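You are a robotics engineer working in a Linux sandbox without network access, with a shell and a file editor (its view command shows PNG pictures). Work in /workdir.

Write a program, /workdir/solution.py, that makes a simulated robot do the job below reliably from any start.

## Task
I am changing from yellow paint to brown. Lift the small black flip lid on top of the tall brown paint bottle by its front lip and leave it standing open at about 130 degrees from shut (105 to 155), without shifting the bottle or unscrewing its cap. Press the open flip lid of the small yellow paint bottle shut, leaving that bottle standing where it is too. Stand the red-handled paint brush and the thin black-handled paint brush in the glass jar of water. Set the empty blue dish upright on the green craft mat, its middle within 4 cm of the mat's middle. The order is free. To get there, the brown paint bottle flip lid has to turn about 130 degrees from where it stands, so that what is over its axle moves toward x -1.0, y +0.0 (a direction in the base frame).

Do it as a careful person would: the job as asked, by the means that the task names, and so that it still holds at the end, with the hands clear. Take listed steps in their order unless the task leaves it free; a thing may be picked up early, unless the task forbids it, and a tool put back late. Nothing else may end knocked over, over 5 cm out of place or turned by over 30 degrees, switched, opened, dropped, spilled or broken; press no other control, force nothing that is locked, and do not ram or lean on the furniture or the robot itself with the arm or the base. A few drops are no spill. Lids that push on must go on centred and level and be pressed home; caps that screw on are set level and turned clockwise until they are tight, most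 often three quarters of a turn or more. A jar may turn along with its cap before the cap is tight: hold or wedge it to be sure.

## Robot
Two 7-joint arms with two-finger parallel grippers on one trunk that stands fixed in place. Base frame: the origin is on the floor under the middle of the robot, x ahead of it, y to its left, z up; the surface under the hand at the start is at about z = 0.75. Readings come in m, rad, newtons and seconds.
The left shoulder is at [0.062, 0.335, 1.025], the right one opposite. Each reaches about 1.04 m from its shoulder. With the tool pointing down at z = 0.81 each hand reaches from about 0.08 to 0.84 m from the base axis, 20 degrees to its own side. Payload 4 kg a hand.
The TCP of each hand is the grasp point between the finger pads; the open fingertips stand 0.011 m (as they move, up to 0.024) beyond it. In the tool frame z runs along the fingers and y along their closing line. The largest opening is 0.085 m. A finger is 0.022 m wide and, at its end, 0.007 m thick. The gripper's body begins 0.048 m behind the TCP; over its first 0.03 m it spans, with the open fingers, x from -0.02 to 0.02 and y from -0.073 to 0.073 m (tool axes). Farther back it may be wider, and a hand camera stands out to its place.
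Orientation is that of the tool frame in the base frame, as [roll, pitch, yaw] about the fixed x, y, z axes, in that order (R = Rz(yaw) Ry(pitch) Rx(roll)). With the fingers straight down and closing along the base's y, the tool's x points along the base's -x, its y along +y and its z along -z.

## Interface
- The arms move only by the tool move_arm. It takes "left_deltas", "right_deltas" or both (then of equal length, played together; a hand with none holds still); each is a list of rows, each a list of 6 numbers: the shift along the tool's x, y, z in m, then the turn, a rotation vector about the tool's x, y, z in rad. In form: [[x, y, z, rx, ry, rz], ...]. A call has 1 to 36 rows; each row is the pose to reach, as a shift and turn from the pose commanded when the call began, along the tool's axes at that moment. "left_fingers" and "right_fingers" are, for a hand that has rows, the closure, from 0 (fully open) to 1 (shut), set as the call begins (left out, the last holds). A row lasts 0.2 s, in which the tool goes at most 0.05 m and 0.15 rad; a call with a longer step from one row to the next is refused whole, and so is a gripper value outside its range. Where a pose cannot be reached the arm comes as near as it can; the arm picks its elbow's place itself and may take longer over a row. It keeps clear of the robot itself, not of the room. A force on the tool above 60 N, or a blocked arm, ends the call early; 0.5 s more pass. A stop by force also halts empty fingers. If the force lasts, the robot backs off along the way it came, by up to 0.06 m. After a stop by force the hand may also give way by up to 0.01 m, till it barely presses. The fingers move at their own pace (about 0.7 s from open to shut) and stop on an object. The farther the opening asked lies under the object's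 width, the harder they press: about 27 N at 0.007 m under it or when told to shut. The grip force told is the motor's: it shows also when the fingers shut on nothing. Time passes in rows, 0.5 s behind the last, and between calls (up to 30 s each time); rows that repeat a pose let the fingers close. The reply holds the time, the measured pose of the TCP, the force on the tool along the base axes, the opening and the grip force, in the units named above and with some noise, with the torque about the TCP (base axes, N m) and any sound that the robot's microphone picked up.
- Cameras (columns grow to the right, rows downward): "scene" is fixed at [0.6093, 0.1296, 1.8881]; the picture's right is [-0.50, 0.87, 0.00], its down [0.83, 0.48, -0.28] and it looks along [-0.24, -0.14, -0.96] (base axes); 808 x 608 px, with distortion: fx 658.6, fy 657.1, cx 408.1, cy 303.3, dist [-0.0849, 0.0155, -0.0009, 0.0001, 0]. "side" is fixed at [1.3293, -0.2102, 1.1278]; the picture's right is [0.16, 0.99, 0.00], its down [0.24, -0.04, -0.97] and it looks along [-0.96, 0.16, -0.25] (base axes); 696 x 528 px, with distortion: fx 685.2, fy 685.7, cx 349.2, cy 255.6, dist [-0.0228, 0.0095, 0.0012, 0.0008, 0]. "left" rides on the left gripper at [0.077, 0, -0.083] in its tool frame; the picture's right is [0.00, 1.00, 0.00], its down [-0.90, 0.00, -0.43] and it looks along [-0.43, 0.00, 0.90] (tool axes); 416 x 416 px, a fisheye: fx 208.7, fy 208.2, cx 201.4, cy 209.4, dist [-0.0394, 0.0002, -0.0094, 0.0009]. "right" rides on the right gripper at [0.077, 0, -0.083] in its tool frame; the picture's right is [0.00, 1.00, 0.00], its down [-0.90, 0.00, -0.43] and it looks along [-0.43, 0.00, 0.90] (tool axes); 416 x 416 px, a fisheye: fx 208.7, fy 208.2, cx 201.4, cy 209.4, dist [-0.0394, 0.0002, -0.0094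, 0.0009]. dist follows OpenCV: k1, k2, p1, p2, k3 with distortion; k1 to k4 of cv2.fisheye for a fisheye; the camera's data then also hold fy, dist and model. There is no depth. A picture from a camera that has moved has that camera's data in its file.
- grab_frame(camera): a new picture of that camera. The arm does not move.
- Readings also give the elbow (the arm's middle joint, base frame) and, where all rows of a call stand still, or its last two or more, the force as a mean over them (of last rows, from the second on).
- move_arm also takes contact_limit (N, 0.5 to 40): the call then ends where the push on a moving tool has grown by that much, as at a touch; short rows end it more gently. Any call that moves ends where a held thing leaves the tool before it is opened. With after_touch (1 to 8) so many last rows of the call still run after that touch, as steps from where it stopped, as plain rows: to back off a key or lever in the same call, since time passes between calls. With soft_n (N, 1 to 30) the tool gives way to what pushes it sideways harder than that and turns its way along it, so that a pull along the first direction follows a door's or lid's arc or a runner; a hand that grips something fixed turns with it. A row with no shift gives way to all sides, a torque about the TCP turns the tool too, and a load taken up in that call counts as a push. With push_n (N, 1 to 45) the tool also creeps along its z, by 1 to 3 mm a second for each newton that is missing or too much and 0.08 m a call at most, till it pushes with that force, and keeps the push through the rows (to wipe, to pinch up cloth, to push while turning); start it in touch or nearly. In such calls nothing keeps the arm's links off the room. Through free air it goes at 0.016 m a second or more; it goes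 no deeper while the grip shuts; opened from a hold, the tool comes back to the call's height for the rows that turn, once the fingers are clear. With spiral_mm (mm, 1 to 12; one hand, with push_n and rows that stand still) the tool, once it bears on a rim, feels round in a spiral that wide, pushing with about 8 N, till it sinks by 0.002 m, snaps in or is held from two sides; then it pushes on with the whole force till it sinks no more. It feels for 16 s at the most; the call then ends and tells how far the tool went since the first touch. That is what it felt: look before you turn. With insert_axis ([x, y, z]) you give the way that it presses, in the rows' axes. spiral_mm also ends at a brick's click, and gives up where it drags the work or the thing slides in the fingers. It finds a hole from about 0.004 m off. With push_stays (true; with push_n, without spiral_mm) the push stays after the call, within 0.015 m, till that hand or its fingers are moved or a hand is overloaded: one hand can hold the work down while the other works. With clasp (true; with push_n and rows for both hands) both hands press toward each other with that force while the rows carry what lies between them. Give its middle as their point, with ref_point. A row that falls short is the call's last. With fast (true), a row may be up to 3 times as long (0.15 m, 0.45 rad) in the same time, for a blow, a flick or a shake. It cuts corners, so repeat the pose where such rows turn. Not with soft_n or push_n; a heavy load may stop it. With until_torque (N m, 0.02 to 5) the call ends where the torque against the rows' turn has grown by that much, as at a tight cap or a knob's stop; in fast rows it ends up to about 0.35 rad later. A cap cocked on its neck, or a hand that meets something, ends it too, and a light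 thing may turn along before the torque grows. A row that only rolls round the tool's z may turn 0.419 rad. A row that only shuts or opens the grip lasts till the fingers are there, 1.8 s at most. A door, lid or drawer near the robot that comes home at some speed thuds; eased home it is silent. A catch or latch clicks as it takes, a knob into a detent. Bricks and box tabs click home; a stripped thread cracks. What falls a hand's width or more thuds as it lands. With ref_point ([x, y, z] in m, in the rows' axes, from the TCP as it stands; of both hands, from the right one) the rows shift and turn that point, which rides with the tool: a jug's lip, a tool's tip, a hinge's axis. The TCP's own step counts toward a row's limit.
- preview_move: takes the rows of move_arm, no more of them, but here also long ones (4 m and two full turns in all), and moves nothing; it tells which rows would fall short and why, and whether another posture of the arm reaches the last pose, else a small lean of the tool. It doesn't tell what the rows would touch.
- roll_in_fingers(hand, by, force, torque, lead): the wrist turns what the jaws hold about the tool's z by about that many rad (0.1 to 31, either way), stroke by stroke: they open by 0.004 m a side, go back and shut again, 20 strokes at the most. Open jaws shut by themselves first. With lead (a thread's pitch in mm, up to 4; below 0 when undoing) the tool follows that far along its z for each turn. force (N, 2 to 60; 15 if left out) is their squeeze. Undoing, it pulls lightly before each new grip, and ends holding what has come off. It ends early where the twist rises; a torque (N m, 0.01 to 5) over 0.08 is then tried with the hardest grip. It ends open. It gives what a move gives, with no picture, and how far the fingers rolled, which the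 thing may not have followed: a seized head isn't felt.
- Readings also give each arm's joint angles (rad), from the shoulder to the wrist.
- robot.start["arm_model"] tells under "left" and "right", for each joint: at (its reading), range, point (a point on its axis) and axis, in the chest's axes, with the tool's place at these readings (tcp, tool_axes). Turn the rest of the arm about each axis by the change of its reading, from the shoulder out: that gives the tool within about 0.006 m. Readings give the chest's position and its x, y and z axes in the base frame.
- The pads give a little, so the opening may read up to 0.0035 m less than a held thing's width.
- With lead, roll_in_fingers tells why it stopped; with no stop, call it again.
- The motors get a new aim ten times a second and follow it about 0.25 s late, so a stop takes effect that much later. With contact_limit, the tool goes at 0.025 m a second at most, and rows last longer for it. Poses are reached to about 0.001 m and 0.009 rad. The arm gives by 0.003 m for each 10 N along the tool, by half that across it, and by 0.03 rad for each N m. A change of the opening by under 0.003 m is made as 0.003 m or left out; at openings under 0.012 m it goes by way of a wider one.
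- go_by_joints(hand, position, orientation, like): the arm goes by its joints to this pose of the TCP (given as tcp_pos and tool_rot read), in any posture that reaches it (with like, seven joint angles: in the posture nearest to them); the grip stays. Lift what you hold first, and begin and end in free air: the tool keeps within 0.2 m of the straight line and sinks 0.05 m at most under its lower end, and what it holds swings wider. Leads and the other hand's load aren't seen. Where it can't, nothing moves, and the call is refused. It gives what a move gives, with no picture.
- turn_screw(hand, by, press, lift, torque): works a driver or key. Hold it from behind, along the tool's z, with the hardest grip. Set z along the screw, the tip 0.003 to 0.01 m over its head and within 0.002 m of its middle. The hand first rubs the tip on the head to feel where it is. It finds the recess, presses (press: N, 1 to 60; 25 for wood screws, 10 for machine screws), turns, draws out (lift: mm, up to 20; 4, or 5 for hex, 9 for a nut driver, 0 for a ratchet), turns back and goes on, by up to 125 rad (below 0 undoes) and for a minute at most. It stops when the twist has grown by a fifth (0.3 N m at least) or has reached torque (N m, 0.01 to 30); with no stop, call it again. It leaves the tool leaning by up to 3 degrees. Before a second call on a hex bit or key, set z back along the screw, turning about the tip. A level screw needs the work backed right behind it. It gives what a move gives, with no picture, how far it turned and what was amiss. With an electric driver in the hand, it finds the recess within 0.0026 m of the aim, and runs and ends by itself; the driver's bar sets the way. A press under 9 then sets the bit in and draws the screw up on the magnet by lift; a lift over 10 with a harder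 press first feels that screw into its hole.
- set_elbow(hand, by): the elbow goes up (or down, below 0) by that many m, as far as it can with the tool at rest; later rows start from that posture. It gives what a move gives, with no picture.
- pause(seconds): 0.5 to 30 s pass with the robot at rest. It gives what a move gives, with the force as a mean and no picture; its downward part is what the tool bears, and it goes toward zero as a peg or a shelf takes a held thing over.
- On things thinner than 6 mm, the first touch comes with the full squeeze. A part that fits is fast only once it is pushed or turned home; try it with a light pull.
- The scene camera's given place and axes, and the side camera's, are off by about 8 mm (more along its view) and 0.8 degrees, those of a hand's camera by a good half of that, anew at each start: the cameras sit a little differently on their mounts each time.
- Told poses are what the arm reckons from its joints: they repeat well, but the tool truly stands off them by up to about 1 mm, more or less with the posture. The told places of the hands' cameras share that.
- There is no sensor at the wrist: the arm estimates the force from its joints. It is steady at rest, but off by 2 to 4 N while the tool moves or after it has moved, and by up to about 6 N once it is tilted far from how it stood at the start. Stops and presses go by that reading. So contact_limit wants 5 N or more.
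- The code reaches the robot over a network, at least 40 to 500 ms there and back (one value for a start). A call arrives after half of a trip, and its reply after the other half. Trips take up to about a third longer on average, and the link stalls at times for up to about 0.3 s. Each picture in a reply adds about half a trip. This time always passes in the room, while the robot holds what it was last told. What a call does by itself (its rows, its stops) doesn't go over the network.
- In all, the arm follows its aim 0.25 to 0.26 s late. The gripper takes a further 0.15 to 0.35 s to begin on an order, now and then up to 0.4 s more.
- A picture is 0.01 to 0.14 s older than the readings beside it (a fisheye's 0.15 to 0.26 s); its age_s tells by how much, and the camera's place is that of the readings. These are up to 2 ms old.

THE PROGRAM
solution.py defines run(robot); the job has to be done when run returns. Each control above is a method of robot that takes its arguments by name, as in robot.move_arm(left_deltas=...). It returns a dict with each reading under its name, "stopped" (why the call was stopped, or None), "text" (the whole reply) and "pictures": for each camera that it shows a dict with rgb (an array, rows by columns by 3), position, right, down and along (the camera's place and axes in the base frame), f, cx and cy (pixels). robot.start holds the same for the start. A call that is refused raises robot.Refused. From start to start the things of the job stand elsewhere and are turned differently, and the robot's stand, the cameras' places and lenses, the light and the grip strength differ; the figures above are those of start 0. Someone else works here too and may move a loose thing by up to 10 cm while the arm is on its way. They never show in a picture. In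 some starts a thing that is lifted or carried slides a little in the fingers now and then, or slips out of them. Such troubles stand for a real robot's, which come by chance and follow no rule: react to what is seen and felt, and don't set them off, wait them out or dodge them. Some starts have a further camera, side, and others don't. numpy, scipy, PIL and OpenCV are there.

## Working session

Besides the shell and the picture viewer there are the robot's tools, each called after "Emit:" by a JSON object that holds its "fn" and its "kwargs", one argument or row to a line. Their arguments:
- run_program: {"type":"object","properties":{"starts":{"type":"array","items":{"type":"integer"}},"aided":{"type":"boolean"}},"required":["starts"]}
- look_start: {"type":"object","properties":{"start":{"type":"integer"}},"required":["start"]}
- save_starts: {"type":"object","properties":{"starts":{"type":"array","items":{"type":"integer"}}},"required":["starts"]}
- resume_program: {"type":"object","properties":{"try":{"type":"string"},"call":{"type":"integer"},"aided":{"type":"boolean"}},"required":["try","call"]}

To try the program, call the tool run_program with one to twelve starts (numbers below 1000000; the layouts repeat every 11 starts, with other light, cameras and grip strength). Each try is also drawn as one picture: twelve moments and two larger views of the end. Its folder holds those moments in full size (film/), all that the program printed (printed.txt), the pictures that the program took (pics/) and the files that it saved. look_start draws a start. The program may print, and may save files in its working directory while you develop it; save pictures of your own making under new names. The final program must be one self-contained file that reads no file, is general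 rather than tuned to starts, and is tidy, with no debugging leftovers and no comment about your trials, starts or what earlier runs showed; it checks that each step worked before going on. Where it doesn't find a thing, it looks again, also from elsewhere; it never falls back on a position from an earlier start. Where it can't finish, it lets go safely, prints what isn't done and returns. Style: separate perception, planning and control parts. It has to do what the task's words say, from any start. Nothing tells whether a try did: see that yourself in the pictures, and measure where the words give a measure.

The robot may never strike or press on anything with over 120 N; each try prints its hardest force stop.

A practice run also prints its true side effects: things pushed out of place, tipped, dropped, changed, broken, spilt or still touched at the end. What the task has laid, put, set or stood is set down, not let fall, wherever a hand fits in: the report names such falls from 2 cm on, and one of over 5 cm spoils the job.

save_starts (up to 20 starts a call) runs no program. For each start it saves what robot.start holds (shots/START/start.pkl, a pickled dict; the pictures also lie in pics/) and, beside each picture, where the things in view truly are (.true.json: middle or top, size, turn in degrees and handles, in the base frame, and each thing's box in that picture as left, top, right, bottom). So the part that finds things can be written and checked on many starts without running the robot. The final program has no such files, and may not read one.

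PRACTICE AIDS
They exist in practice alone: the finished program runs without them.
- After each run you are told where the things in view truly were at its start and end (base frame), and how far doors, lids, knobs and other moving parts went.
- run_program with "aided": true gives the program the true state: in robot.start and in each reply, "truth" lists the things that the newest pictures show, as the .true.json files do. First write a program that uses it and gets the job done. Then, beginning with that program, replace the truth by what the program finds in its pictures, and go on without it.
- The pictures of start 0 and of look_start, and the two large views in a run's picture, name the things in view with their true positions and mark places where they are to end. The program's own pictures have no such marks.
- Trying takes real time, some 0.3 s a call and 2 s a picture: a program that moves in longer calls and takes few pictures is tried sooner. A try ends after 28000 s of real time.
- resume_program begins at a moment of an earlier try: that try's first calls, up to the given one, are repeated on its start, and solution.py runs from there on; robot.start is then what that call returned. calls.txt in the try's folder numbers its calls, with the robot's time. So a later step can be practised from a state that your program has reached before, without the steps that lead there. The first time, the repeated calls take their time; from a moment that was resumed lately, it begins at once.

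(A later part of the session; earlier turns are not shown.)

View /workdir/shots/0/pics/000_scene.png

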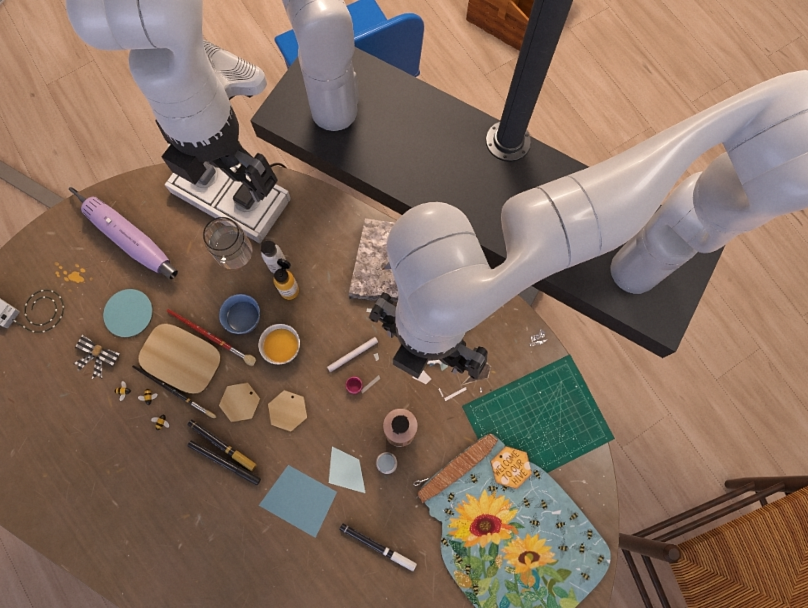

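View /workdir/shots/0/pics/000_side.png

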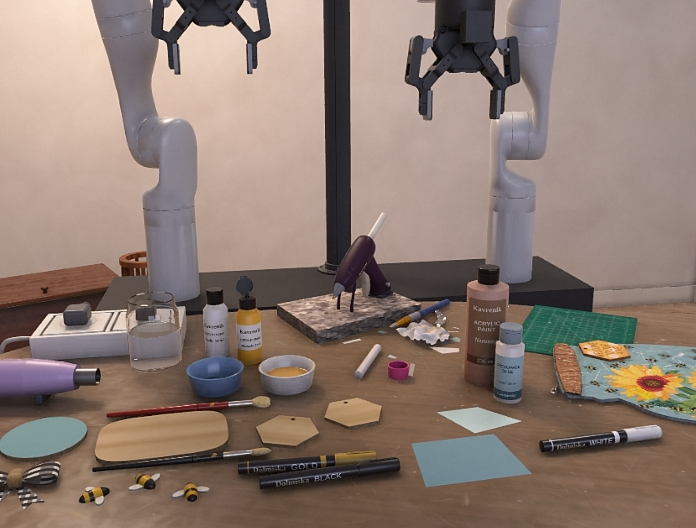

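```bash
cd /workdir; mkdir -p tools view; cat > tools/truth.py <<'E'
import json,glob,pickle,sys
def things(s):
    d={}
    for f in glob.glob(f'/workdir/shots/{s}/pics/*.true.json'):
        for t in json.load(open(f))['things']:
            d.setdefault(t['name'],t)
    return d
if __name__=='__main__':
    names=set()
    for s in range(20): names|=set(things(s))
    for n in sorted(names):
        print('==',n)
        for s in range(20):
            t=things(s).get(n)
            if t is None: print(s,None); continue
            if s>11 : continue
            print(s,{k:v for k,v in t.items() if k not in('name','box','moves','shut_open')})
E
python3 tools/truth.py
python3 -c "
import pickle
for i in range(20):
    s=pickle.load(open(f'shots/{i}/start.pkl','rb'))
    print(i,s['left_tcp_pos'],s['left_tool_rot'],s['right_tcp_pos'],s['right_tool_rot'],s['chest position'],list(s['pictures']),s['pictures']['scene']['position'],s['pictures']['scene']['rgb'].shape,s['pictures']['left']['rgb'].shape,s['pictures']['left']['f'])
"
```

```text
== blue mixing dish
0 {'centre': [0.505, -0.245, 0.764], 'size': [0.072, 0.07, 0.029], 'yaw': 90.0, 'tilt': 0, 'foot_top_z': [0.75, 0.779]}
1 {'centre': [0.505, -0.295, 0.764], 'size': [0.072, 0.07, 0.029], 'yaw': 90.0, 'tilt': 0, 'foot_top_z': [0.75, 0.779]}
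2 {'centre': [0.555, -0.245, 0.764], 'size': [0.072, 0.07, 0.029], 'yaw': 90.0, 'tilt': 0, 'foot_top_z': [0.75, 0.779]}
3 {'centre': [0.605, -0.245, 0.764], 'size': [0.072, 0.07, 0.029], 'yaw': 90.0, 'tilt': 0, 'foot_top_z': [0.75, 0.779]}
4 {'centre': [0.555, -0.195, 0.764], 'size': [0.072, 0.07, 0.029], 'yaw': 90.0, 'tilt': 0, 'foot_top_z': [0.75, 0.779]}
5 {'centre': [0.555, -0.245, 0.764], 'size': [0.072, 0.07, 0.029], 'yaw': 90.0, 'tilt': 0, 'foot_top_z': [0.75, 0.779]}
6 {'centre': [0.605, -0.245, 0.764], 'size': [0.072, 0.07, 0.029], 'yaw': 90.0, 'tilt': 0, 'foot_top_z': [0.75, 0.779]}
7 {'centre': [0.505, -0.195, 0.764], 'size': [0.072, 0.07, 0.029], 'yaw': 90.0, 'tilt': 0, 'foot_top_z': [0.75, 0.779]}
8 {'centre': [0.555, -0.295, 0.764], 'size': [0.072, 0.07, 0.029], 'yaw': 90.0, 'tilt': 0, 'foot_top_z': [0.75, 0.779]}
9 {'centre': [0.555, -0.195, 0.764], 'size': [0.072, 0.07, 0.029], 'yaw': 90.0, 'tilt': 0, 'foot_top_z': [0.75, 0.779]}
10 {'centre': [0.505, -0.245, 0.764], 'size': [0.072, 0.07, 0.029], 'yaw': 90.0, 'tilt': 0, 'foot_top_z': [0.75, 0.779]}
11 {'centre': [0.505, -0.245, 0.764], 'size': [0.072, 0.07, 0.029], 'yaw': 90.0, 'tilt': 0, 'foot_top_z': [0.75, 0.779]}
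== brown paint bottle
0 {'centre': [0.537, 0.101, 0.821], 'size': [0.052, 0.052, 0.143], 'yaw': 90.0, 'tilt': 0, 'foot_top_z': [0.75, 0.893]}
1 {'centre': [0.537, 0.051, 0.821], 'size': [0.052, 0.052, 0.143], 'yaw': 90.0, 'tilt': 0, 'foot_top_z': [0.75, 0.893]}
2 {'centre': [0.587, 0.101, 0.821], 'size': [0.052, 0.052, 0.143], 'yaw': 90.0, 'tilt': 0, 'foot_top_z': [0.75, 0.893]}
3 None
4 None
5 None
6 None
7 {'centre': [0.537, 0.15, 0.821], 'size': [0.052, 0.052, 0.143], 'yaw': 90.0, 'tilt': 0, 'foot_top_z': [0.75, 0.893]}
8 None
9 {'centre': [0.587, 0.15, 0.821], 'size': [0.052, 0.052, 0.143], 'yaw': 90.0, 'tilt': 0, 'foot_top_z': [0.75, 0.893]}
10 None
11 None
13 None
15 None
18 None
== brown paint bottle cap
0 {'centre': [0.537, 0.101, 0.889], 'size': [0.027, 0.026, 0.014], 'yaw': 90.0, 'tilt': 0, 'foot_top_z': [0.882, 0.896]}
1 {'centre': [0.537, 0.051, 0.889], 'size': [0.027, 0.026, 0.014], 'yaw': 90.0, 'tilt': 0, 'foot_top_z': [0.882, 0.896]}
2 {'centre': [0.587, 0.101, 0.889], 'size': [0.027, 0.026, 0.014], 'yaw': 90.0, 'tilt': 0, 'foot_top_z': [0.882, 0.896]}
3 {'centre': [0.637, 0.101, 0.889], 'size': [0.027, 0.026, 0.014], 'yaw': 90.0, 'tilt': 0, 'foot_top_z': [0.882, 0.896]}
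4 {'centre': [0.587, 0.151, 0.889], 'size': [0.027, 0.026, 0.014], 'yaw': 90.0, 'tilt': 0, 'foot_top_z': [0.882, 0.896]}
5 None
6 None
7 {'centre': [0.537, 0.15, 0.889], 'size': [0.027, 0.026, 0.014], 'yaw': 90.0, 'tilt': 0, 'foot_top_z': [0.882, 0.896]}
8 {'centre': [0.587, 0.051, 0.889], 'size': [0.027, 0.026, 0.014], 'yaw': 90.0, 'tilt': 0, 'foot_top_z': [0.882, 0.896]}
9 {'centre': [0.587, 0.15, 0.889], 'size': [0.027, 0.026, 0.014], 'yaw': 90.0, 'tilt': 0, 'foot_top_z': [0.882, 0.896]}
10 {'centre': [0.537, 0.1, 0.889], 'size': [0.027, 0.026, 0.014], 'yaw': 90.0, 'tilt': 0, 'foot_top_z': [0.882, 0.896]}
11 {'centre': [0.537, 0.101, 0.889], 'size': [0.027, 0.026, 0.014], 'yaw': 90.0, 'tilt': 0, 'foot_top_z': [0.882, 0.896]}
13 None
== brown paint bottle flip lid
0 {'centre': [0.537, 0.101, 0.9], 'handles': [[0.552, 0.101, 0.9]], 'axis': [0.0, -1.0, 0.0], 'pivot': [0.523, 0.101, 0.896], 'now': -0.0}
1 {'centre': [0.537, 0.051, 0.9], 'handles': [[0.552, 0.051, 0.9]], 'axis': [0.0, -1.0, 0.0], 'pivot': [0.523, 0.051, 0.896], 'now': -0.0}
2 {'centre': [0.587, 0.101, 0.9], 'handles': [[0.602, 0.101, 0.9]], 'axis': [0.0, -1.0, 0.0], 'pivot': [0.573, 0.101, 0.896], 'now': -0.0}
3 {'centre': [0.637, 0.101, 0.9], 'handles': [[0.652, 0.101, 0.9]], 'axis': [0.0, -1.0, 0.0], 'pivot': [0.623, 0.101, 0.896], 'now': -0.0}
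4 {'centre': [0.587, 0.151, 0.9], 'handles': [[0.602, 0.151, 0.9]], 'axis': [0.0, -1.0, 0.0], 'pivot': [0.573, 0.151, 0.896], 'now': -0.0}
5 {'centre': [0.587, 0.101, 0.9], 'handles': [[0.602, 0.101, 0.9]], 'axis': [0.0, -1.0, 0.0], 'pivot': [0.573, 0.101, 0.896], 'now': -0.0}
6 {'centre': [0.638, 0.1, 0.9], 'handles': [[0.652, 0.1, 0.9]], 'axis': [0.0, -1.0, 0.0], 'pivot': [0.623, 0.1, 0.896], 'now': -0.0}
7 {'centre': [0.538, 0.15, 0.9], 'handles': [[0.552, 0.15, 0.9]], 'axis': [0.0, -1.0, 0.0], 'pivot': [0.523, 0.15, 0.896], 'now': -0.0}
8 {'centre': [0.587, 0.051, 0.9], 'handles': [[0.602, 0.051, 0.9]], 'axis': [0.0, -1.0, 0.0], 'pivot': [0.573, 0.051, 0.896], 'now': -0.0}
9 {'centre': [0.588, 0.15, 0.9], 'handles': [[0.602, 0.15, 0.9]], 'axis': [0.0, -1.0, 0.0], 'pivot': [0.573, 0.15, 0.896], 'now': -0.0}
10 {'centre': [0.538, 0.1, 0.9], 'handles': [[0.552, 0.1, 0.9]], 'axis': [0.0, -1.0, 0.0], 'pivot': [0.523, 0.1, 0.896], 'now': -0.0}
11 {'centre': [0.537, 0.101, 0.9], 'handles': [[0.552, 0.101, 0.9]], 'axis': [0.0, -1.0, 0.0], 'pivot': [0.523, 0.101, 0.896], 'now': -0.0}
== brush water jar
0 {'centre': [0.41, -0.329, 0.797], 'size': [0.07, 0.069, 0.095], 'yaw': 6.0, 'tilt': 0, 'foot_top_z': [0.75, 0.845]}
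1 {'centre': [0.415, -0.373, 0.797], 'size': [0.07, 0.069, 0.095], 'yaw': -82.0, 'tilt': 0, 'foot_top_z': [0.75, 0.845]}
2 {'centre': [0.461, -0.338, 0.797], 'size': [0.07, 0.069, 0.095], 'yaw': 0.0, 'tilt': 0, 'foot_top_z': [0.75, 0.845]}
3 {'centre': [0.546, -0.336, 0.797], 'size': [0.07, 0.069, 0.095], 'yaw': -179.0, 'tilt': 0, 'foot_top_z': [0.75, 0.845]}
4 {'centre': [0.469, -0.277, 0.797], 'size': [0.07, 0.069, 0.095], 'yaw': -174.0, 'tilt': 0, 'foot_top_z': [0.75, 0.845]}
5 {'centre': [0.518, -0.336, 0.797], 'size': [0.07, 0.069, 0.095], 'yaw': -178.0, 'tilt': 0, 'foot_top_z': [0.75, 0.845]}
6 {'centre': [0.525, -0.335, 0.797], 'size': [0.07, 0.069, 0.095], 'yaw': 90.0, 'tilt': 0, 'foot_top_z': [0.75, 0.845]}
7 {'centre': [0.425, -0.285, 0.797], 'size': [0.07, 0.069, 0.095], 'yaw': 90.0, 'tilt': 0, 'foot_top_z': [0.75, 0.845]}
8 {'centre': [0.475, -0.385, 0.797], 'size': [0.07, 0.069, 0.095], 'yaw': 90.0, 'tilt': 0, 'foot_top_z': [0.75, 0.845]}
9 {'centre': [0.475, -0.285, 0.797], 'size': [0.07, 0.069, 0.095], 'yaw': 90.0, 'tilt': 0, 'foot_top_z': [0.75, 0.845]}
10 {'centre': [0.425, -0.335, 0.797], 'size': [0.07, 0.069, 0.095], 'yaw': 90.0, 'tilt': 0, 'foot_top_z': [0.75, 0.845]}
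11 {'centre': [0.41, -0.329, 0.797], 'size': [0.07, 0.069, 0.095], 'yaw': 6.0, 'tilt': 0, 'foot_top_z': [0.75, 0.845]}
== craft heat tool
0 None
1 None
2 None
3 None
4 None
5 None
6 None
7 None
8 {'centre': [0.539, -0.561, 0.776], 'size': [0.248, 0.047, 0.051], 'yaw': 82.0, 'tilt': 0, 'foot_top_z': [0.75, 0.801]}
9 None
10 None
11 None
12 None
14 None
15 None
16 None
17 None
18 None
19 None
== decoupage glue bottle
0 {'centre': [0.595, 0.11, 0.793], 'size': [0.034, 0.034, 0.085], 'yaw': 98.0, 'tilt': 0, 'foot_top_z': [0.75, 0.835]}
1 {'centre': [0.595, 0.06, 0.793], 'size': [0.034, 0.034, 0.085], 'yaw': 98.0, 'tilt': 0, 'foot_top_z': [0.75, 0.835]}
2 None
3 None
4 None
5 None
6 None
7 None
8 None
9 None
10 None
11 None
13 None
14 None
15 None
16 None
17 None
18 None
19 None
== decoupage glue bottle cap
0 {'centre': [0.595, 0.11, 0.832], 'size': [0.027, 0.026, 0.014], 'yaw': 98.0, 'tilt': 0, 'foot_top_z': [0.825, 0.838]}
1 {'centre': [0.595, 0.06, 0.832], 'size': [0.027, 0.026, 0.014], 'yaw': 98.0, 'tilt': 0, 'foot_top_z': [0.825, 0.838]}
2 {'centre': [0.645, 0.11, 0.832], 'size': [0.027, 0.026, 0.014], 'yaw': 98.0, 'tilt': 0, 'foot_top_z': [0.825, 0.838]}
3 None
4 None
5 None
6 None
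7 {'centre': [0.595, 0.159, 0.832], 'size': [0.027, 0.026, 0.014], 'yaw': 98.0, 'tilt': 0, 'foot_top_z': [0.825, 0.838]}
8 None
9 None
10 None
11 None
13 None
14 None
15 None
16 None
17 None
18 None
19 None
== decoupage glue bottle flip lid
0 {'centre': [0.596, 0.11, 0.842], 'handles': [[0.61, 0.112, 0.842]], 'axis': [0.14, -0.99, 0.0], 'pivot': [0.581, 0.108, 0.838], 'now': -0.0}
1 {'centre': [0.596, 0.06, 0.842], 'handles': [[0.61, 0.062, 0.842]], 'axis': [0.14, -0.99, 0.0], 'pivot': [0.581, 0.058, 0.838], 'now': -0.0}
2 {'centre': [0.646, 0.11, 0.842], 'handles': [[0.66, 0.112, 0.842]], 'axis': [0.14, -0.99, 0.0], 'pivot': [0.631, 0.108, 0.838], 'now': -0.0}
3 None
4 None
5 None
6 None
7 {'centre': [0.596, 0.159, 0.842], 'handles': [[0.61, 0.161, 0.842]], 'axis': [0.14, -0.99, 0.0], 'pivot': [0.581, 0.157, 0.838], 'now': -0.0}
8 None
9 {'centre': [0.646, 0.159, 0.842], 'handles': [[0.66, 0.161, 0.842]], 'axis': [0.14, -0.99, 0.0], 'pivot': [0.631, 0.157, 0.838], 'now': -0.0}
10 None
11 None
13 None
14 None
15 None
16 None
17 None
18 None
19 None
== flat paint brush
0 {'centre': [0.564, -0.275, 0.754], 'size': [0.018, 0.01, 0.19], 'yaw': -180.0, 'tilt': 90, 'foot_top_z': [0.746, 0.763]}
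1 {'centre': [0.564, -0.325, 0.754], 'size': [0.018, 0.01, 0.19], 'yaw': -180.0, 'tilt': 90, 'foot_top_z': [0.746, 0.763]}
2 {'centre': [0.614, -0.275, 0.754], 'size': [0.018, 0.01, 0.19], 'yaw': -180.0, 'tilt': 90, 'foot_top_z': [0.746, 0.763]}
3 {'centre': [0.664, -0.275, 0.754], 'size': [0.018, 0.01, 0.19], 'yaw': -180.0, 'tilt': 90, 'foot_top_z': [0.746, 0.763]}
4 {'centre': [0.614, -0.225, 0.754], 'size': [0.018, 0.01, 0.19], 'yaw': -180.0, 'tilt': 90, 'foot_top_z': [0.746, 0.763]}
5 {'centre': [0.614, -0.275, 0.754], 'size': [0.018, 0.01, 0.19], 'yaw': -180.0, 'tilt': 90, 'foot_top_z': [0.746, 0.763]}
6 {'centre': [0.664, -0.275, 0.754], 'size': [0.018, 0.01, 0.19], 'yaw': -180.0, 'tilt': 90, 'foot_top_z': [0.746, 0.763]}
7 {'centre': [0.564, -0.225, 0.754], 'size': [0.018, 0.01, 0.19], 'yaw': -180.0, 'tilt': 90, 'foot_top_z': [0.746, 0.763]}
8 {'centre': [0.614, -0.325, 0.754], 'size': [0.018, 0.01, 0.19], 'yaw': -180.0, 'tilt': 90, 'foot_top_z': [0.746, 0.763]}
9 {'centre': [0.614, -0.225, 0.754], 'size': [0.018, 0.01, 0.19], 'yaw': -180.0, 'tilt': 90, 'foot_top_z': [0.746, 0.763]}
10 {'centre': [0.564, -0.275, 0.754], 'size': [0.018, 0.01, 0.19], 'yaw': -180.0, 'tilt': 90, 'foot_top_z': [0.746, 0.763]}
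11 {'centre': [0.564, -0.275, 0.754], 'size': [0.018, 0.01, 0.19], 'yaw': -180.0, 'tilt': 90, 'foot_top_z': [0.746, 0.763]}
== glue gun plug
0 None
1 None
2 None
3 {'centre': [0.412, -0.352, 0.789], 'size': [0.034, 0.053, 0.043], 'yaw': 90.0, 'tilt': 0, 'foot_top_z': [0.767, 0.81]}
4 None
5 {'centre': [0.362, -0.352, 0.789], 'size': [0.034, 0.053, 0.043], 'yaw': 90.0, 'tilt': 0, 'foot_top_z': [0.767, 0.81]}
6 {'centre': [0.411, -0.352, 0.789], 'size': [0.034, 0.053, 0.043], 'yaw': 90.0, 'tilt': 0, 'foot_top_z': [0.767, 0.81]}
7 None
8 {'centre': [0.362, -0.402, 0.789], 'size': [0.034, 0.053, 0.043], 'yaw': 90.0, 'tilt': 0, 'foot_top_z': [0.767, 0.81]}
9 None
10 None
11 {'centre': [0.312, -0.352, 0.789], 'size': [0.034, 0.053, 0.043], 'yaw': 90.0, 'tilt': 0, 'foot_top_z': [0.767, 0.81]}
12 None
14 None
== glue gun trigger
0 None
1 None
2 None
3 {'centre': [0.351, -0.003, 0.806], 'handles': [[0.349, -0.002, 0.799]], 'axis': [0.71, 0.7, 0.0], 'pivot': [0.358, -0.011, 0.828], 'now': -0.0}
4 {'centre': [0.301, 0.046, 0.806], 'handles': [[0.299, 0.048, 0.799]], 'axis': [0.71, 0.7, 0.0], 'pivot': [0.308, 0.039, 0.828], 'now': -0.0}
5 None
6 {'centre': [0.351, -0.004, 0.806], 'handles': [[0.349, -0.002, 0.799]], 'axis': [0.71, 0.7, 0.0], 'pivot': [0.358, -0.011, 0.828], 'now': -0.0}
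7 None
8 None
9 {'centre': [0.301, 0.046, 0.806], 'handles': [[0.299, 0.048, 0.799]], 'axis': [0.71, 0.7, 0.0], 'pivot': [0.308, 0.039, 0.828], 'now': -0.0}
10 {'centre': [0.251, -0.004, 0.806], 'handles': [[0.249, -0.002, 0.799]], 'axis': [0.71, 0.7, 0.0], 'pivot': [0.258, -0.011, 0.828], 'now': -0.0}
11 None
12 None
13 None
16 None
19 None
== green craft mat
0 {'centre': [0.403, 0.301, 0.751], 'size': [0.216, 0.166, 0.002], 'yaw': 145.0, 'tilt': 0, 'foot_top_z': [0.75, 0.752]}
1 {'centre': [0.403, 0.251, 0.751], 'size': [0.216, 0.166, 0.002], 'yaw': 145.0, 'tilt': 0, 'foot_top_z': [0.75, 0.752]}
2 {'centre': [0.453, 0.301, 0.751], 'size': [0.216, 0.166, 0.002], 'yaw': 145.0, 'tilt': 0, 'foot_top_z': [0.75, 0.752]}
3 {'centre': [0.503, 0.301, 0.751], 'size': [0.216, 0.166, 0.002], 'yaw': 145.0, 'tilt': 0, 'foot_top_z': [0.75, 0.752]}
4 {'centre': [0.453, 0.351, 0.751], 'size': [0.216, 0.166, 0.002], 'yaw': 145.0, 'tilt': 0, 'foot_top_z': [0.75, 0.752]}
5 {'centre': [0.453, 0.301, 0.751], 'size': [0.216, 0.166, 0.002], 'yaw': 145.0, 'tilt': 0, 'foot_top_z': [0.75, 0.752]}
6 {'centre': [0.504, 0.3, 0.751], 'size': [0.216, 0.166, 0.002], 'yaw': 145.0, 'tilt': 0, 'foot_top_z': [0.75, 0.752]}
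7 {'centre': [0.404, 0.35, 0.751], 'size': [0.216, 0.166, 0.002], 'yaw': 145.0, 'tilt': 0, 'foot_top_z': [0.75, 0.752]}
8 {'centre': [0.453, 0.251, 0.751], 'size': [0.216, 0.166, 0.002], 'yaw': 145.0, 'tilt': 0, 'foot_top_z': [0.75, 0.752]}
9 {'centre': [0.454, 0.35, 0.751], 'size': [0.216, 0.166, 0.002], 'yaw': 145.0, 'tilt': 0, 'foot_top_z': [0.75, 0.752]}
10 {'centre': [0.404, 0.3, 0.751], 'size': [0.216, 0.166, 0.002], 'yaw': 145.0, 'tilt': 0, 'foot_top_z': [0.75, 0.752]}
11 {'centre': [0.403, 0.301, 0.751], 'size': [0.216, 0.166, 0.002], 'yaw': 145.0, 'tilt': 0, 'foot_top_z': [0.75, 0.752]}
== heat tool plug
0 None
1 None
2 None
3 None
4 None
5 {'centre': [0.362, -0.448, 0.789], 'size': [0.034, 0.053, 0.043], 'yaw': 90.0, 'tilt': 0, 'foot_top_z': [0.767, 0.81]}
6 None
7 None
8 {'centre': [0.362, -0.498, 0.789], 'size': [0.034, 0.053, 0.043], 'yaw': 90.0, 'tilt': 0, 'foot_top_z': [0.767, 0.81]}
9 None
10 None
11 None
12 None
14 None
15 None
17 None
18 None
19 None
== heat tool switch
0 None
1 None
2 None
3 None
4 None
5 None
6 None
7 None
8 {'centre': [0.535, -0.589, 0.803], 'axis': [0.14, 0.99, 0.0], 'now': 0.0}
9 None
10 None
11 None
12 None
13 None
14 None
15 None
16 None
17 None
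18 None
19 None
== hot glue gun
0 None
1 None
2 {'centre': [0.304, -0.006, 0.827], 'size': [0.122, 0.12, 0.114], 'yaw': 90.0, 'tilt': 0, 'foot_top_z': [0.77, 0.884]}
3 {'centre': [0.354, -0.006, 0.827], 'size': [0.122, 0.12, 0.114], 'yaw': 90.0, 'tilt': 0, 'foot_top_z': [0.77, 0.884]}
4 {'centre': [0.304, 0.044, 0.827], 'size': [0.122, 0.12, 0.114], 'yaw': 90.0, 'tilt': 0, 'foot_top_z': [0.77, 0.884]}
5 None
6 {'centre': [0.354, -0.006, 0.827], 'size': [0.122, 0.12, 0.114], 'yaw': 90.0, 'tilt': 0, 'foot_top_z': [0.77, 0.884]}
7 None
8 None
9 {'centre': [0.304, 0.044, 0.827], 'size': [0.122, 0.12, 0.114], 'yaw': 90.0, 'tilt': 0, 'foot_top_z': [0.77, 0.884]}
10 {'centre': [0.254, -0.006, 0.827], 'size': [0.122, 0.12, 0.114], 'yaw': 90.0, 'tilt': 0, 'foot_top_z': [0.77, 0.884]}
11 {'centre': [0.254, -0.006, 0.827], 'size': [0.122, 0.12, 0.114], 'yaw': 90.0, 'tilt': 0, 'foot_top_z': [0.77, 0.884]}
12 None
13 None
16 None
19 None
== loaded glue stick
0 {'centre': [0.237, 0.011, 0.881], 'axis': [0.56, -0.57, -0.6], 'now': 0.0}
1 None
2 {'centre': [0.287, 0.011, 0.881], 'axis': [0.56, -0.57, -0.6], 'now': 0.0}
3 {'centre': [0.337, 0.011, 0.881], 'axis': [0.56, -0.57, -0.6], 'now': 0.0}
4 {'centre': [0.287, 0.061, 0.881], 'axis': [0.56, -0.57, -0.6], 'now': 0.0}
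< truncated lines 271-283 >
...z': [0.747, 0.76]}
3 {'centre': [0.779, -0.275, 0.754], 'size': [0.008, 0.008, 0.18], 'yaw': -179.0, 'tilt': 89, 'foot_top_z': [0.747, 0.76]}
4 {'centre': [0.729, -0.225, 0.754], 'size': [0.008, 0.008, 0.18], 'yaw': -179.0, 'tilt': 89, 'foot_top_z': [0.747, 0.76]}
5 {'centre': [0.729, -0.275, 0.754], 'size': [0.008, 0.008, 0.18], 'yaw': -179.0, 'tilt': 89, 'foot_top_z': [0.747, 0.76]}
6 {'centre': [0.779, -0.275, 0.754], 'size': [0.008, 0.008, 0.18], 'yaw': -179.0, 'tilt': 89, 'foot_top_z': [0.747, 0.76]}
7 {'centre': [0.679, -0.225, 0.754], 'size': [0.008, 0.008, 0.18], 'yaw': -179.0, 'tilt': 89, 'foot_top_z': [0.747, 0.76]}
8 {'centre': [0.729, -0.325, 0.754], 'size': [0.008, 0.008, 0.18], 'yaw': -179.0, 'tilt': 89, 'foot_top_z': [0.747, 0.76]}
9 {'centre': [0.729, -0.225, 0.754], 'size': [0.008, 0.008, 0.18], 'yaw': -179.0, 'tilt': 89, 'foot_top_z': [0.747, 0.76]}
10 {'centre': [0.679, -0.275, 0.754], 'size': [0.008, 0.008, 0.18], 'yaw': -179.0, 'tilt': 89, 'foot_top_z': [0.747, 0.76]}
11 {'centre': [0.679, -0.275, 0.754], 'size': [0.008, 0.008, 0.18], 'yaw': -179.0, 'tilt': 89, 'foot_top_z': [0.747, 0.76]}
== torn piece of paper wipe
0 None
1 None
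2 None
3 None
4 None
5 None
6 None
7 None
8 None
9 None
10 None
11 None
12 None
13 None
15 None
16 None
17 None
18 None
19 None
== white paint bottle
0 None
1 None
2 None
3 {'centre': [0.49, -0.245, 0.794], 'size': [0.034, 0.034, 0.089], 'yaw': 75.0, 'tilt': 0, 'foot_top_z': [0.75, 0.839]}
4 {'centre': [0.44, -0.195, 0.794], 'size': [0.034, 0.034, 0.089], 'yaw': 75.0, 'tilt': 0, 'foot_top_z': [0.75, 0.839]}
5 {'centre': [0.44, -0.245, 0.794], 'size': [0.034, 0.034, 0.089], 'yaw': 75.0, 'tilt': 0, 'foot_top_z': [0.75, 0.839]}
6 {'centre': [0.49, -0.245, 0.794], 'size': [0.034, 0.034, 0.089], 'yaw': 75.0, 'tilt': 0, 'foot_top_z': [0.75, 0.839]}
7 {'centre': [0.39, -0.195, 0.794], 'size': [0.034, 0.034, 0.089], 'yaw': 75.0, 'tilt': 0, 'foot_top_z': [0.75, 0.839]}
8 None
9 None
10 {'centre': [0.39, -0.245, 0.794], 'size': [0.034, 0.034, 0.089], 'yaw': 75.0, 'tilt': 0, 'foot_top_z': [0.75, 0.839]}
11 {'centre': [0.39, -0.245, 0.794], 'size': [0.034, 0.034, 0.089], 'yaw': 75.0, 'tilt': 0, 'foot_top_z': [0.75, 0.839]}
14 None
17 None
== white paint bottle cap
0 {'centre': [0.39, -0.245, 0.835], 'size': [0.024, 0.023, 0.014], 'yaw': 75.0, 'tilt': 0, 'foot_top_z': [0.828, 0.842]}
1 {'centre': [0.39, -0.295, 0.835], 'size': [0.024, 0.023, 0.014], 'yaw': 75.0, 'tilt': 0, 'foot_top_z': [0.828, 0.842]}
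2 {'centre': [0.44, -0.245, 0.835], 'size': [0.024, 0.023, 0.014], 'yaw': 75.0, 'tilt': 0, 'foot_top_z': [0.828, 0.842]}
3 {'centre': [0.49, -0.245, 0.835], 'size': [0.024, 0.023, 0.014], 'yaw': 75.0, 'tilt': 0, 'foot_top_z': [0.828, 0.842]}
4 {'centre': [0.44, -0.195, 0.835], 'size': [0.024, 0.023, 0.014], 'yaw': 75.0, 'tilt': 0, 'foot_top_z': [0.828, 0.842]}
5 {'centre': [0.44, -0.245, 0.835], 'size': [0.024, 0.023, 0.014], 'yaw': 75.0, 'tilt': 0, 'foot_top_z': [0.828, 0.842]}
6 {'centre': [0.49, -0.245, 0.835], 'size': [0.024, 0.023, 0.014], 'yaw': 75.0, 'tilt': 0, 'foot_top_z': [0.828, 0.842]}
7 {'centre': [0.39, -0.195, 0.835], 'size': [0.024, 0.023, 0.014], 'yaw': 75.0, 'tilt': 0, 'foot_top_z': [0.828, 0.842]}
8 {'centre': [0.44, -0.295, 0.835], 'size': [0.024, 0.023, 0.014], 'yaw': 75.0, 'tilt': 0, 'foot_top_z': [0.828, 0.842]}
9 {'centre': [0.44, -0.195, 0.835], 'size': [0.024, 0.023, 0.014], 'yaw': 75.0, 'tilt': 0, 'foot_top_z': [0.828, 0.842]}
10 {'centre': [0.39, -0.245, 0.835], 'size': [0.024, 0.023, 0.014], 'yaw': 75.0, 'tilt': 0, 'foot_top_z': [0.828, 0.842]}
11 {'centre': [0.39, -0.245, 0.835], 'size': [0.024, 0.023, 0.014], 'yaw': 75.0, 'tilt': 0, 'foot_top_z': [0.828, 0.842]}
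== white paint bottle flip lid
0 {'centre': [0.391, -0.245, 0.846], 'handles': [[0.403, -0.248, 0.846]], 'axis': [-0.26, -0.97, 0.0], 'pivot': [0.378, -0.242, 0.842], 'now': -0.0}
1 {'centre': [0.391, -0.295, 0.846], 'handles': [[0.403, -0.298, 0.846]], 'axis': [-0.26, -0.97, 0.0], 'pivot': [0.378, -0.292, 0.842], 'now': -0.0}
2 {'centre': [0.441, -0.245, 0.846], 'handles': [[0.453, -0.248, 0.846]], 'axis': [-0.26, -0.97, 0.0], 'pivot': [0.428, -0.242, 0.842], 'now': -0.0}
3 {'centre': [0.491, -0.245, 0.846], 'handles': [[0.503, -0.248, 0.846]], 'axis': [-0.26, -0.97, 0.0], 'pivot': [0.478, -0.242, 0.842], 'now': -0.0}
4 {'centre': [0.441, -0.195, 0.846], 'handles': [[0.453, -0.198, 0.846]], 'axis': [-0.26, -0.97, 0.0], 'pivot': [0.428, -0.192, 0.842], 'now': -0.0}
5 {'centre': [0.441, -0.245, 0.846], 'handles': [[0.453, -0.248, 0.846]], 'axis': [-0.26, -0.97, 0.0], 'pivot': [0.428, -0.242, 0.842], 'now': -0.0}
6 {'centre': [0.49, -0.245, 0.846], 'handles': [[0.503, -0.248, 0.846]], 'axis': [-0.26, -0.97, 0.0], 'pivot': [0.478, -0.242, 0.842], 'now': -0.0}
7 {'centre': [0.39, -0.195, 0.846], 'handles': [[0.403, -0.198, 0.846]], 'axis': [-0.26, -0.97, 0.0], 'pivot': [0.378, -0.192, 0.842], 'now': -0.0}
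8 {'centre': [0.441, -0.295, 0.846], 'handles': [[0.453, -0.298, 0.846]], 'axis': [-0.26, -0.97, 0.0], 'pivot': [0.428, -0.292, 0.842], 'now': -0.0}
9 {'centre': [0.44, -0.195, 0.846], 'handles': [[0.453, -0.198, 0.846]], 'axis': [-0.26, -0.97, 0.0], 'pivot': [0.428, -0.192, 0.842], 'now': -0.0}
10 {'centre': [0.39, -0.245, 0.846], 'handles': [[0.403, -0.248, 0.846]], 'axis': [-0.26, -0.97, 0.0], 'pivot': [0.378, -0.242, 0.842], 'now': -0.0}
11 {'centre': [0.391, -0.245, 0.846], 'handles': [[0.403, -0.248, 0.846]], 'axis': [-0.26, -0.97, 0.0], 'pivot': [0.378, -0.242, 0.842], 'now': -0.0}
== white paper strip
0 None
1 {'centre': [0.432, 0.102, 0.75], 'corners': [[0.412, 0.111, 0.75], [0.448, 0.088, 0.75], [0.452, 0.092, 0.75], [0.416, 0.114, 0.75]], 'top_z': 0.75, 'own_corners': [[0.448, 0.088, 0.75], [0.452, 0.092, 0.75], [0.412, 0.111, 0.75], [0.412, 0.111, 0.75]], 'lies_open': 1.0}
2 None
3 None
4 None
5 None
6 None
7 None
8 None
9 None
10 None
11 None
12 None
13 None
14 None
15 None
16 None
17 None
18 None
19 None
== wooden plaque
0 None
1 None
2 None
3 None
4 None
5 {'centre': [0.675, -0.3, 0.753], 'size': [0.14, 0.096, 0.006], 'yaw': 94.0, 'tilt': 0, 'foot_top_z': [0.75, 0.756]}
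6 None
7 None
8 None
9 None
10 None
11 None
12 None
13 None
14 None
15 None
16 None
17 None
18 None
19 None
== yellow hexagon tag
0 None
1 None
2 None
3 None
4 None
5 None
6 None
7 None
8 None
9 None
10 None
11 None
12 None
14 None
15 None
16 None
17 None
18 None
19 None
== yellow paint bottle
0 None
1 None
2 None
3 None
4 {'centre': [0.47, -0.15, 0.794], 'size': [0.034, 0.034, 0.089], 'yaw': 100.0, 'tilt': 0, 'foot_top_z': [0.75, 0.839]}
5 {'centre': [0.47, -0.2, 0.794], 'size': [0.034, 0.034, 0.089], 'yaw': 100.0, 'tilt': 0, 'foot_top_z': [0.75, 0.839]}
6 {'centre': [0.52, -0.2, 0.794], 'size': [0.034, 0.034, 0.089], 'yaw': 100.0, 'tilt': 0, 'foot_top_z': [0.75, 0.839]}
7 None
8 None
9 None
10 {'centre': [0.42, -0.2, 0.794], 'size': [0.034, 0.034, 0.089], 'yaw': 100.0, 'tilt': 0, 'foot_top_z': [0.75, 0.839]}
11 {'centre': [0.42, -0.2, 0.794], 'size': [0.034, 0.034, 0.089], 'yaw': 100.0, 'tilt': 0, 'foot_top_z': [0.75, 0.839]}
12 None
14 None
15 None
16 None
17 None
18 None
== yellow paint bottle cap
0 {'centre': [0.42, -0.2, 0.835], 'size': [0.024, 0.023, 0.014], 'yaw': 100.0, 'tilt': 0, 'foot_top_z': [0.828, 0.842]}
1 {'centre': [0.42, -0.25, 0.835], 'size': [0.024, 0.023, 0.014], 'yaw': 100.0, 'tilt': 0, 'foot_top_z': [0.828, 0.842]}
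2 {'centre': [0.47, -0.2, 0.835], 'size': [0.024, 0.023, 0.014], 'yaw': 100.0, 'tilt': 0, 'foot_top_z': [0.828, 0.842]}
3 {'centre': [0.52, -0.2, 0.835], 'size': [0.024, 0.023, 0.014], 'yaw': 100.0, 'tilt': 0, 'foot_top_z': [0.828, 0.842]}
4 {'centre': [0.47, -0.15, 0.835], 'size': [0.024, 0.023, 0.014], 'yaw': 100.0, 'tilt': 0, 'foot_top_z': [0.828, 0.842]}
5 {'centre': [0.47, -0.2, 0.835], 'size': [0.024, 0.023, 0.014], 'yaw': 100.0, 'tilt': 0, 'foot_top_z': [0.828, 0.842]}
6 {'centre': [0.52, -0.2, 0.835], 'size': [0.024, 0.023, 0.014], 'yaw': 100.0, 'tilt': 0, 'foot_top_z': [0.828, 0.842]}
7 {'centre': [0.42, -0.15, 0.835], 'size': [0.024, 0.023, 0.014], 'yaw': 100.0, 'tilt': 0, 'foot_top_z': [0.828, 0.842]}
8 {'centre': [0.47, -0.25, 0.835], 'size': [0.024, 0.023, 0.014], 'yaw': 100.0, 'tilt': 0, 'foot_top_z': [0.828, 0.842]}
9 {'centre': [0.47, -0.15, 0.835], 'size': [0.024, 0.023, 0.014], 'yaw': 100.0, 'tilt': 0, 'foot_top_z': [0.828, 0.842]}
10 {'centre': [0.42, -0.2, 0.835], 'size': [0.024, 0.023, 0.014], 'yaw': 100.0, 'tilt': 0, 'foot_top_z': [0.828, 0.842]}
11 {'centre': [0.42, -0.2, 0.835], 'size': [0.024, 0.023, 0.014], 'yaw': 100.0, 'tilt': 0, 'foot_top_z': [0.828, 0.842]}
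== yellow paint bottle flip lid
0 {'centre': [0.403, -0.203, 0.855], 'handles': [[0.4, -0.203, 0.867]], 'axis': [0.17, -0.98, 0.0], 'pivot': [0.408, -0.202, 0.842], 'now': 100.0}
1 {'centre': [0.403, -0.253, 0.855], 'handles': [[0.4, -0.253, 0.867]], 'axis': [0.17, -0.98, 0.0], 'pivot': [0.408, -0.252, 0.842], 'now': 100.0}
2 {'centre': [0.453, -0.203, 0.855], 'handles': [[0.45, -0.203, 0.867]], 'axis': [0.17, -0.98, 0.0], 'pivot': [0.458, -0.202, 0.842], 'now': 100.0}
3 {'centre': [0.503, -0.203, 0.855], 'handles': [[0.5, -0.203, 0.867]], 'axis': [0.17, -0.98, 0.0], 'pivot': [0.508, -0.202, 0.842], 'now': 100.0}
4 {'centre': [0.453, -0.153, 0.855], 'handles': [[0.45, -0.153, 0.867]], 'axis': [0.17, -0.98, 0.0], 'pivot': [0.458, -0.152, 0.842], 'now': 100.0}
5 {'centre': [0.453, -0.203, 0.855], 'handles': [[0.45, -0.203, 0.867]], 'axis': [0.17, -0.98, 0.0], 'pivot': [0.458, -0.202, 0.842], 'now': 100.0}
6 {'centre': [0.503, -0.203, 0.855], 'handles': [[0.5, -0.204, 0.867]], 'axis': [0.17, -0.98, 0.0], 'pivot': [0.508, -0.202, 0.842], 'now': 100.0}
7 {'centre': [0.403, -0.153, 0.855], 'handles': [[0.4, -0.154, 0.867]], 'axis': [0.17, -0.98, 0.0], 'pivot': [0.408, -0.152, 0.842], 'now': 100.0}
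8 {'centre': [0.453, -0.253, 0.855], 'handles': [[0.45, -0.253, 0.867]], 'axis': [0.17, -0.98, 0.0], 'pivot': [0.458, -0.252, 0.842], 'now': 100.0}
9 {'centre': [0.453, -0.153, 0.855], 'handles': [[0.45, -0.154, 0.867]], 'axis': [0.17, -0.98, 0.0], 'pivot': [0.458, -0.152, 0.842], 'now': 100.0}
10 {'centre': [0.403, -0.203, 0.855], 'handles': [[0.4, -0.204, 0.867]], 'axis': [0.17, -0.98, 0.0], 'pivot': [0.408, -0.202, 0.842], 'now': 100.0}
11 {'centre': [0.403, -0.203, 0.855], 'handles': [[0.4, -0.203, 0.867]], 'axis': [0.17, -0.98, 0.0], 'pivot': [0.408, -0.202, 0.842], 'now': 100.0}
== yellow paint dish
0 None
1 None
2 None
3 None
4 None
5 {'centre': [0.565, -0.155, 0.764], 'size': [0.072, 0.07, 0.029], 'yaw': 90.0, 'tilt': 0, 'foot_top_z': [0.75, 0.779]}
6 None
7 None
8 None
9 None
10 None
11 None
12 None
13 None
14 None
15 None
16 None
17 None
18 None
19 None
0 [0.4512, 0.0863, 1.0904] [-3.14, -0.002, -3.138] [0.3981, -0.2301, 1.1504] [3.141, 0.0, 3.141] [0.0002, -0.0, 1.0247] ['scene', 'right', 'left', 'side'] [0.6093 0.1296 1.8881] (608, 808, 3) (416, 416, 3) 208.7
1 [0.5382, 0.0748, 1.0588] [3.142, -0.002, 3.14] [0.379, -0.2622, 1.1519] [3.141, 0.0, 3.14] [-0.0002, -0.0002, 1.0247] ['scene', 'right', 'left', 'side'] [ 0.4728 -0.0716  1.9078] (608, 808, 3) (416, 416, 3) 208.7
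2 [0.4523, 0.083, 1.1151] [3.141, 0.0, -3.14] [0.4031, -0.2216, 1.1501] [3.14, 0.0, 3.141] [-0.0002, 0.0001, 1.0247] ['scene', 'right', 'left', 'side'] [0.7531 0.2733 1.8352] (608, 808, 3) (416, 416, 3) 208.7
3 [0.452, 0.0812, 1.1147] [-3.142, -0.002, -3.142] [0.3878, -0.2479, 1.1153] [3.14, 0.002, -3.141] [0.0001, -0.0002, 1.0246] ['scene', 'right', 'left', 'side'] [0.6249 0.072  1.9053] (608, 808, 3) (416, 416, 3) 208.7
4 [0.3592, 0.1119, 1.16] [-3.142, 0.0, -3.14] [0.4216, -0.1838, 1.1423] [3.141, 0.002, -3.14] [0.0001, 0.0001, 1.0249] ['scene', 'right', 'left', 'side'] [ 0.6192 -0.0326  1.8946] (608, 808, 3) (416, 416, 3) 208.7
5 [0.4571, 0.5884, 1.0815] [-3.141, 0.0, 3.141] [0.4813, -0.2525, 1.0793] [-3.141, 0.002, -3.141] [-0.0001, 0.0001, 1.0248] ['scene', 'right', 'left', 'side'] [0.548  0.4312 1.9186] (608, 808, 3) (416, 416, 3) 208.7
6 [0.4561, 0.5928, 1.035] [-3.142, 0.0, 3.142] [0.4043, -0.2202, 1.1566] [-3.14, 0.002, 3.14] [-0.0, -0.0001, 1.0248] ['scene', 'right', 'left', 'side'] [ 0.9002 -0.0295  1.8936] (608, 808, 3) (416, 416, 3) 208.7
7 [0.4305, 0.1625, 1.1149] [-3.141, 0.002, -3.14] [0.4042, -0.221, 1.1091] [-3.14, 0.002, 3.142] [-0.0, -0.0, 1.0248] ['scene', 'right', 'left', 'side'] [0.4724 0.1772 1.9066] (608, 808, 3) (416, 416, 3) 208.7
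8 [0.4563, 0.0549, 1.1473] [3.142, 0.0, 3.141] [0.4981, -0.466, 1.0659] [-3.141, 0.002, -3.14] [-0.0002, -0.0001, 1.0247] ['scene', 'right', 'left', 'side'] [ 0.7924 -0.2348  1.8174] (608, 808, 3) (416, 416, 3) 208.7
9 [0.4407, 0.1298, 1.0585] [3.141, 0.0, -3.141] [0.4122, -0.2047, 1.0936] [-3.141, 0.0, -3.142] [0.0001, 0.0, 1.0247] ['scene', 'right', 'left', 'side'] [0.8553 0.1016 1.8316] (608, 808, 3) (416, 416, 3) 208.7
10 [0.3696, 0.0707, 1.1395] [3.142, 0.0, -3.141] [0.403, -0.2221, 1.1338] [3.14, 0.002, -3.142] [-0.0001, -0.0, 1.0249] ['scene', 'right', 'left', 'side'] [0.6695 0.09   1.8774] (608, 808, 3) (416, 416, 3) 208.7
11 [0.3704, 0.0671, 1.154] [3.142, 0.0, -3.14] [0.4654, -0.2811, 1.1015] [3.142, 0.002, -3.141] [-0.0001, -0.0, 1.0249] ['scene', 'right', 'left', 'side'] [0.494  0.1412 2.2552] (608, 808, 3) (416, 416, 3) 208.7
12 [0.5396, 0.0634, 1.066] [-3.141, 0.0, 3.141] [0.4281, -0.3354, 1.0809] [3.14, 0.002, 3.14] [-0.0, -0.0002, 1.0248] ['scene', 'right', 'left', 'side'] [ 0.1816 -0.0643  1.8776] (608, 808, 3) (416, 416, 3) 208.7
13 [0.4592, 0.5869, 1.056] [-3.141, 0.0, -3.141] [0.4272, -0.3362, 1.1259] [-3.141, 0.002, 3.142] [-0.0001, -0.0, 1.0249] ['scene', 'right', 'left', 'side'] [0.289  0.052  1.9555] (608, 808, 3) (416, 416, 3) 208.7
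14 [0.4486, 0.1028, 1.1011] [3.141, 0.003, 3.14] [0.3928, -0.2386, 1.1378] [3.142, 0.0, -3.14] [-0.0, -0.0001, 1.0247] ['scene', 'right', 'left', 'side'] [0.8669 0.2019 1.8301] (608, 808, 3) (416, 416, 3) 208.7
15 [0.3651, 0.09, 1.1493] [3.141, 0.0, -3.142] [0.403, -0.2216, 1.1605] [-3.141, 0.002, -3.14] [0.0001, 0.0002, 1.0248] ['scene', 'right', 'left', 'side'] [0.813  0.1056 1.8489] (608, 808, 3) (416, 416, 3) 208.7
16 [0.4532, 0.0804, 1.1066] [-3.141, 0.0, -3.14] [0.4256, -0.3396, 1.0966] [-3.141, 0.002, -3.142] [-0.0001, 0.0, 1.0246] ['scene', 'right', 'left', 'side'] [ 0.8489 -0.0417  1.8254] (608, 808, 3) (416, 416, 3) 208.7
17 [0.4492, 0.0981, 1.0992] [3.141, 0.0, -3.141] [0.3739, -0.2675, 1.1257] [3.142, 0.0, 3.142] [0.0001, 0.0001, 1.0248] ['scene', 'right', 'left', 'side'] [0.9439 0.0809 2.191 ] (608, 808, 3) (416, 416, 3) 208.7
18 [0.3575, 0.1171, 1.1488] [-3.142, 0.0, -3.142] [0.398, -0.2312, 1.1591] [-3.141, 0.002, -3.141] [-0.0, 0.0, 1.0247] ['scene', 'right', 'left', 'side'] [0.7124 0.3124 1.837 ] (608, 808, 3) (416, 416, 3) 208.7
19 [0.4518, 0.0855, 1.1055] [3.141, 0.0, -3.142] [0.4092, -0.3582, 1.088] [-3.141, 0.002, 3.141] [-0.0001, 0.0001, 1.0248] ['scene', 'right', 'left', 'side'] [ 0.6601 -0.3072  1.8473] (608, 808, 3) (416, 416, 3) 208.7
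```

```bash
cd /workdir; python3 -c "
from PIL import Image
ims=[Image.open(f'shots/{i}/pics/000_scene.png') for i in range(12)]
for k in range(3):
    W,H=ims[0].size
    m=Image.new('RGB',(W*2,H*2))
    for j in range(4): m.paste(ims[k*4+j],((j%2)*W,(j//2)*H))
    m.save(f'view/scenes{k}.png')
"
```

```text
(no output)
```

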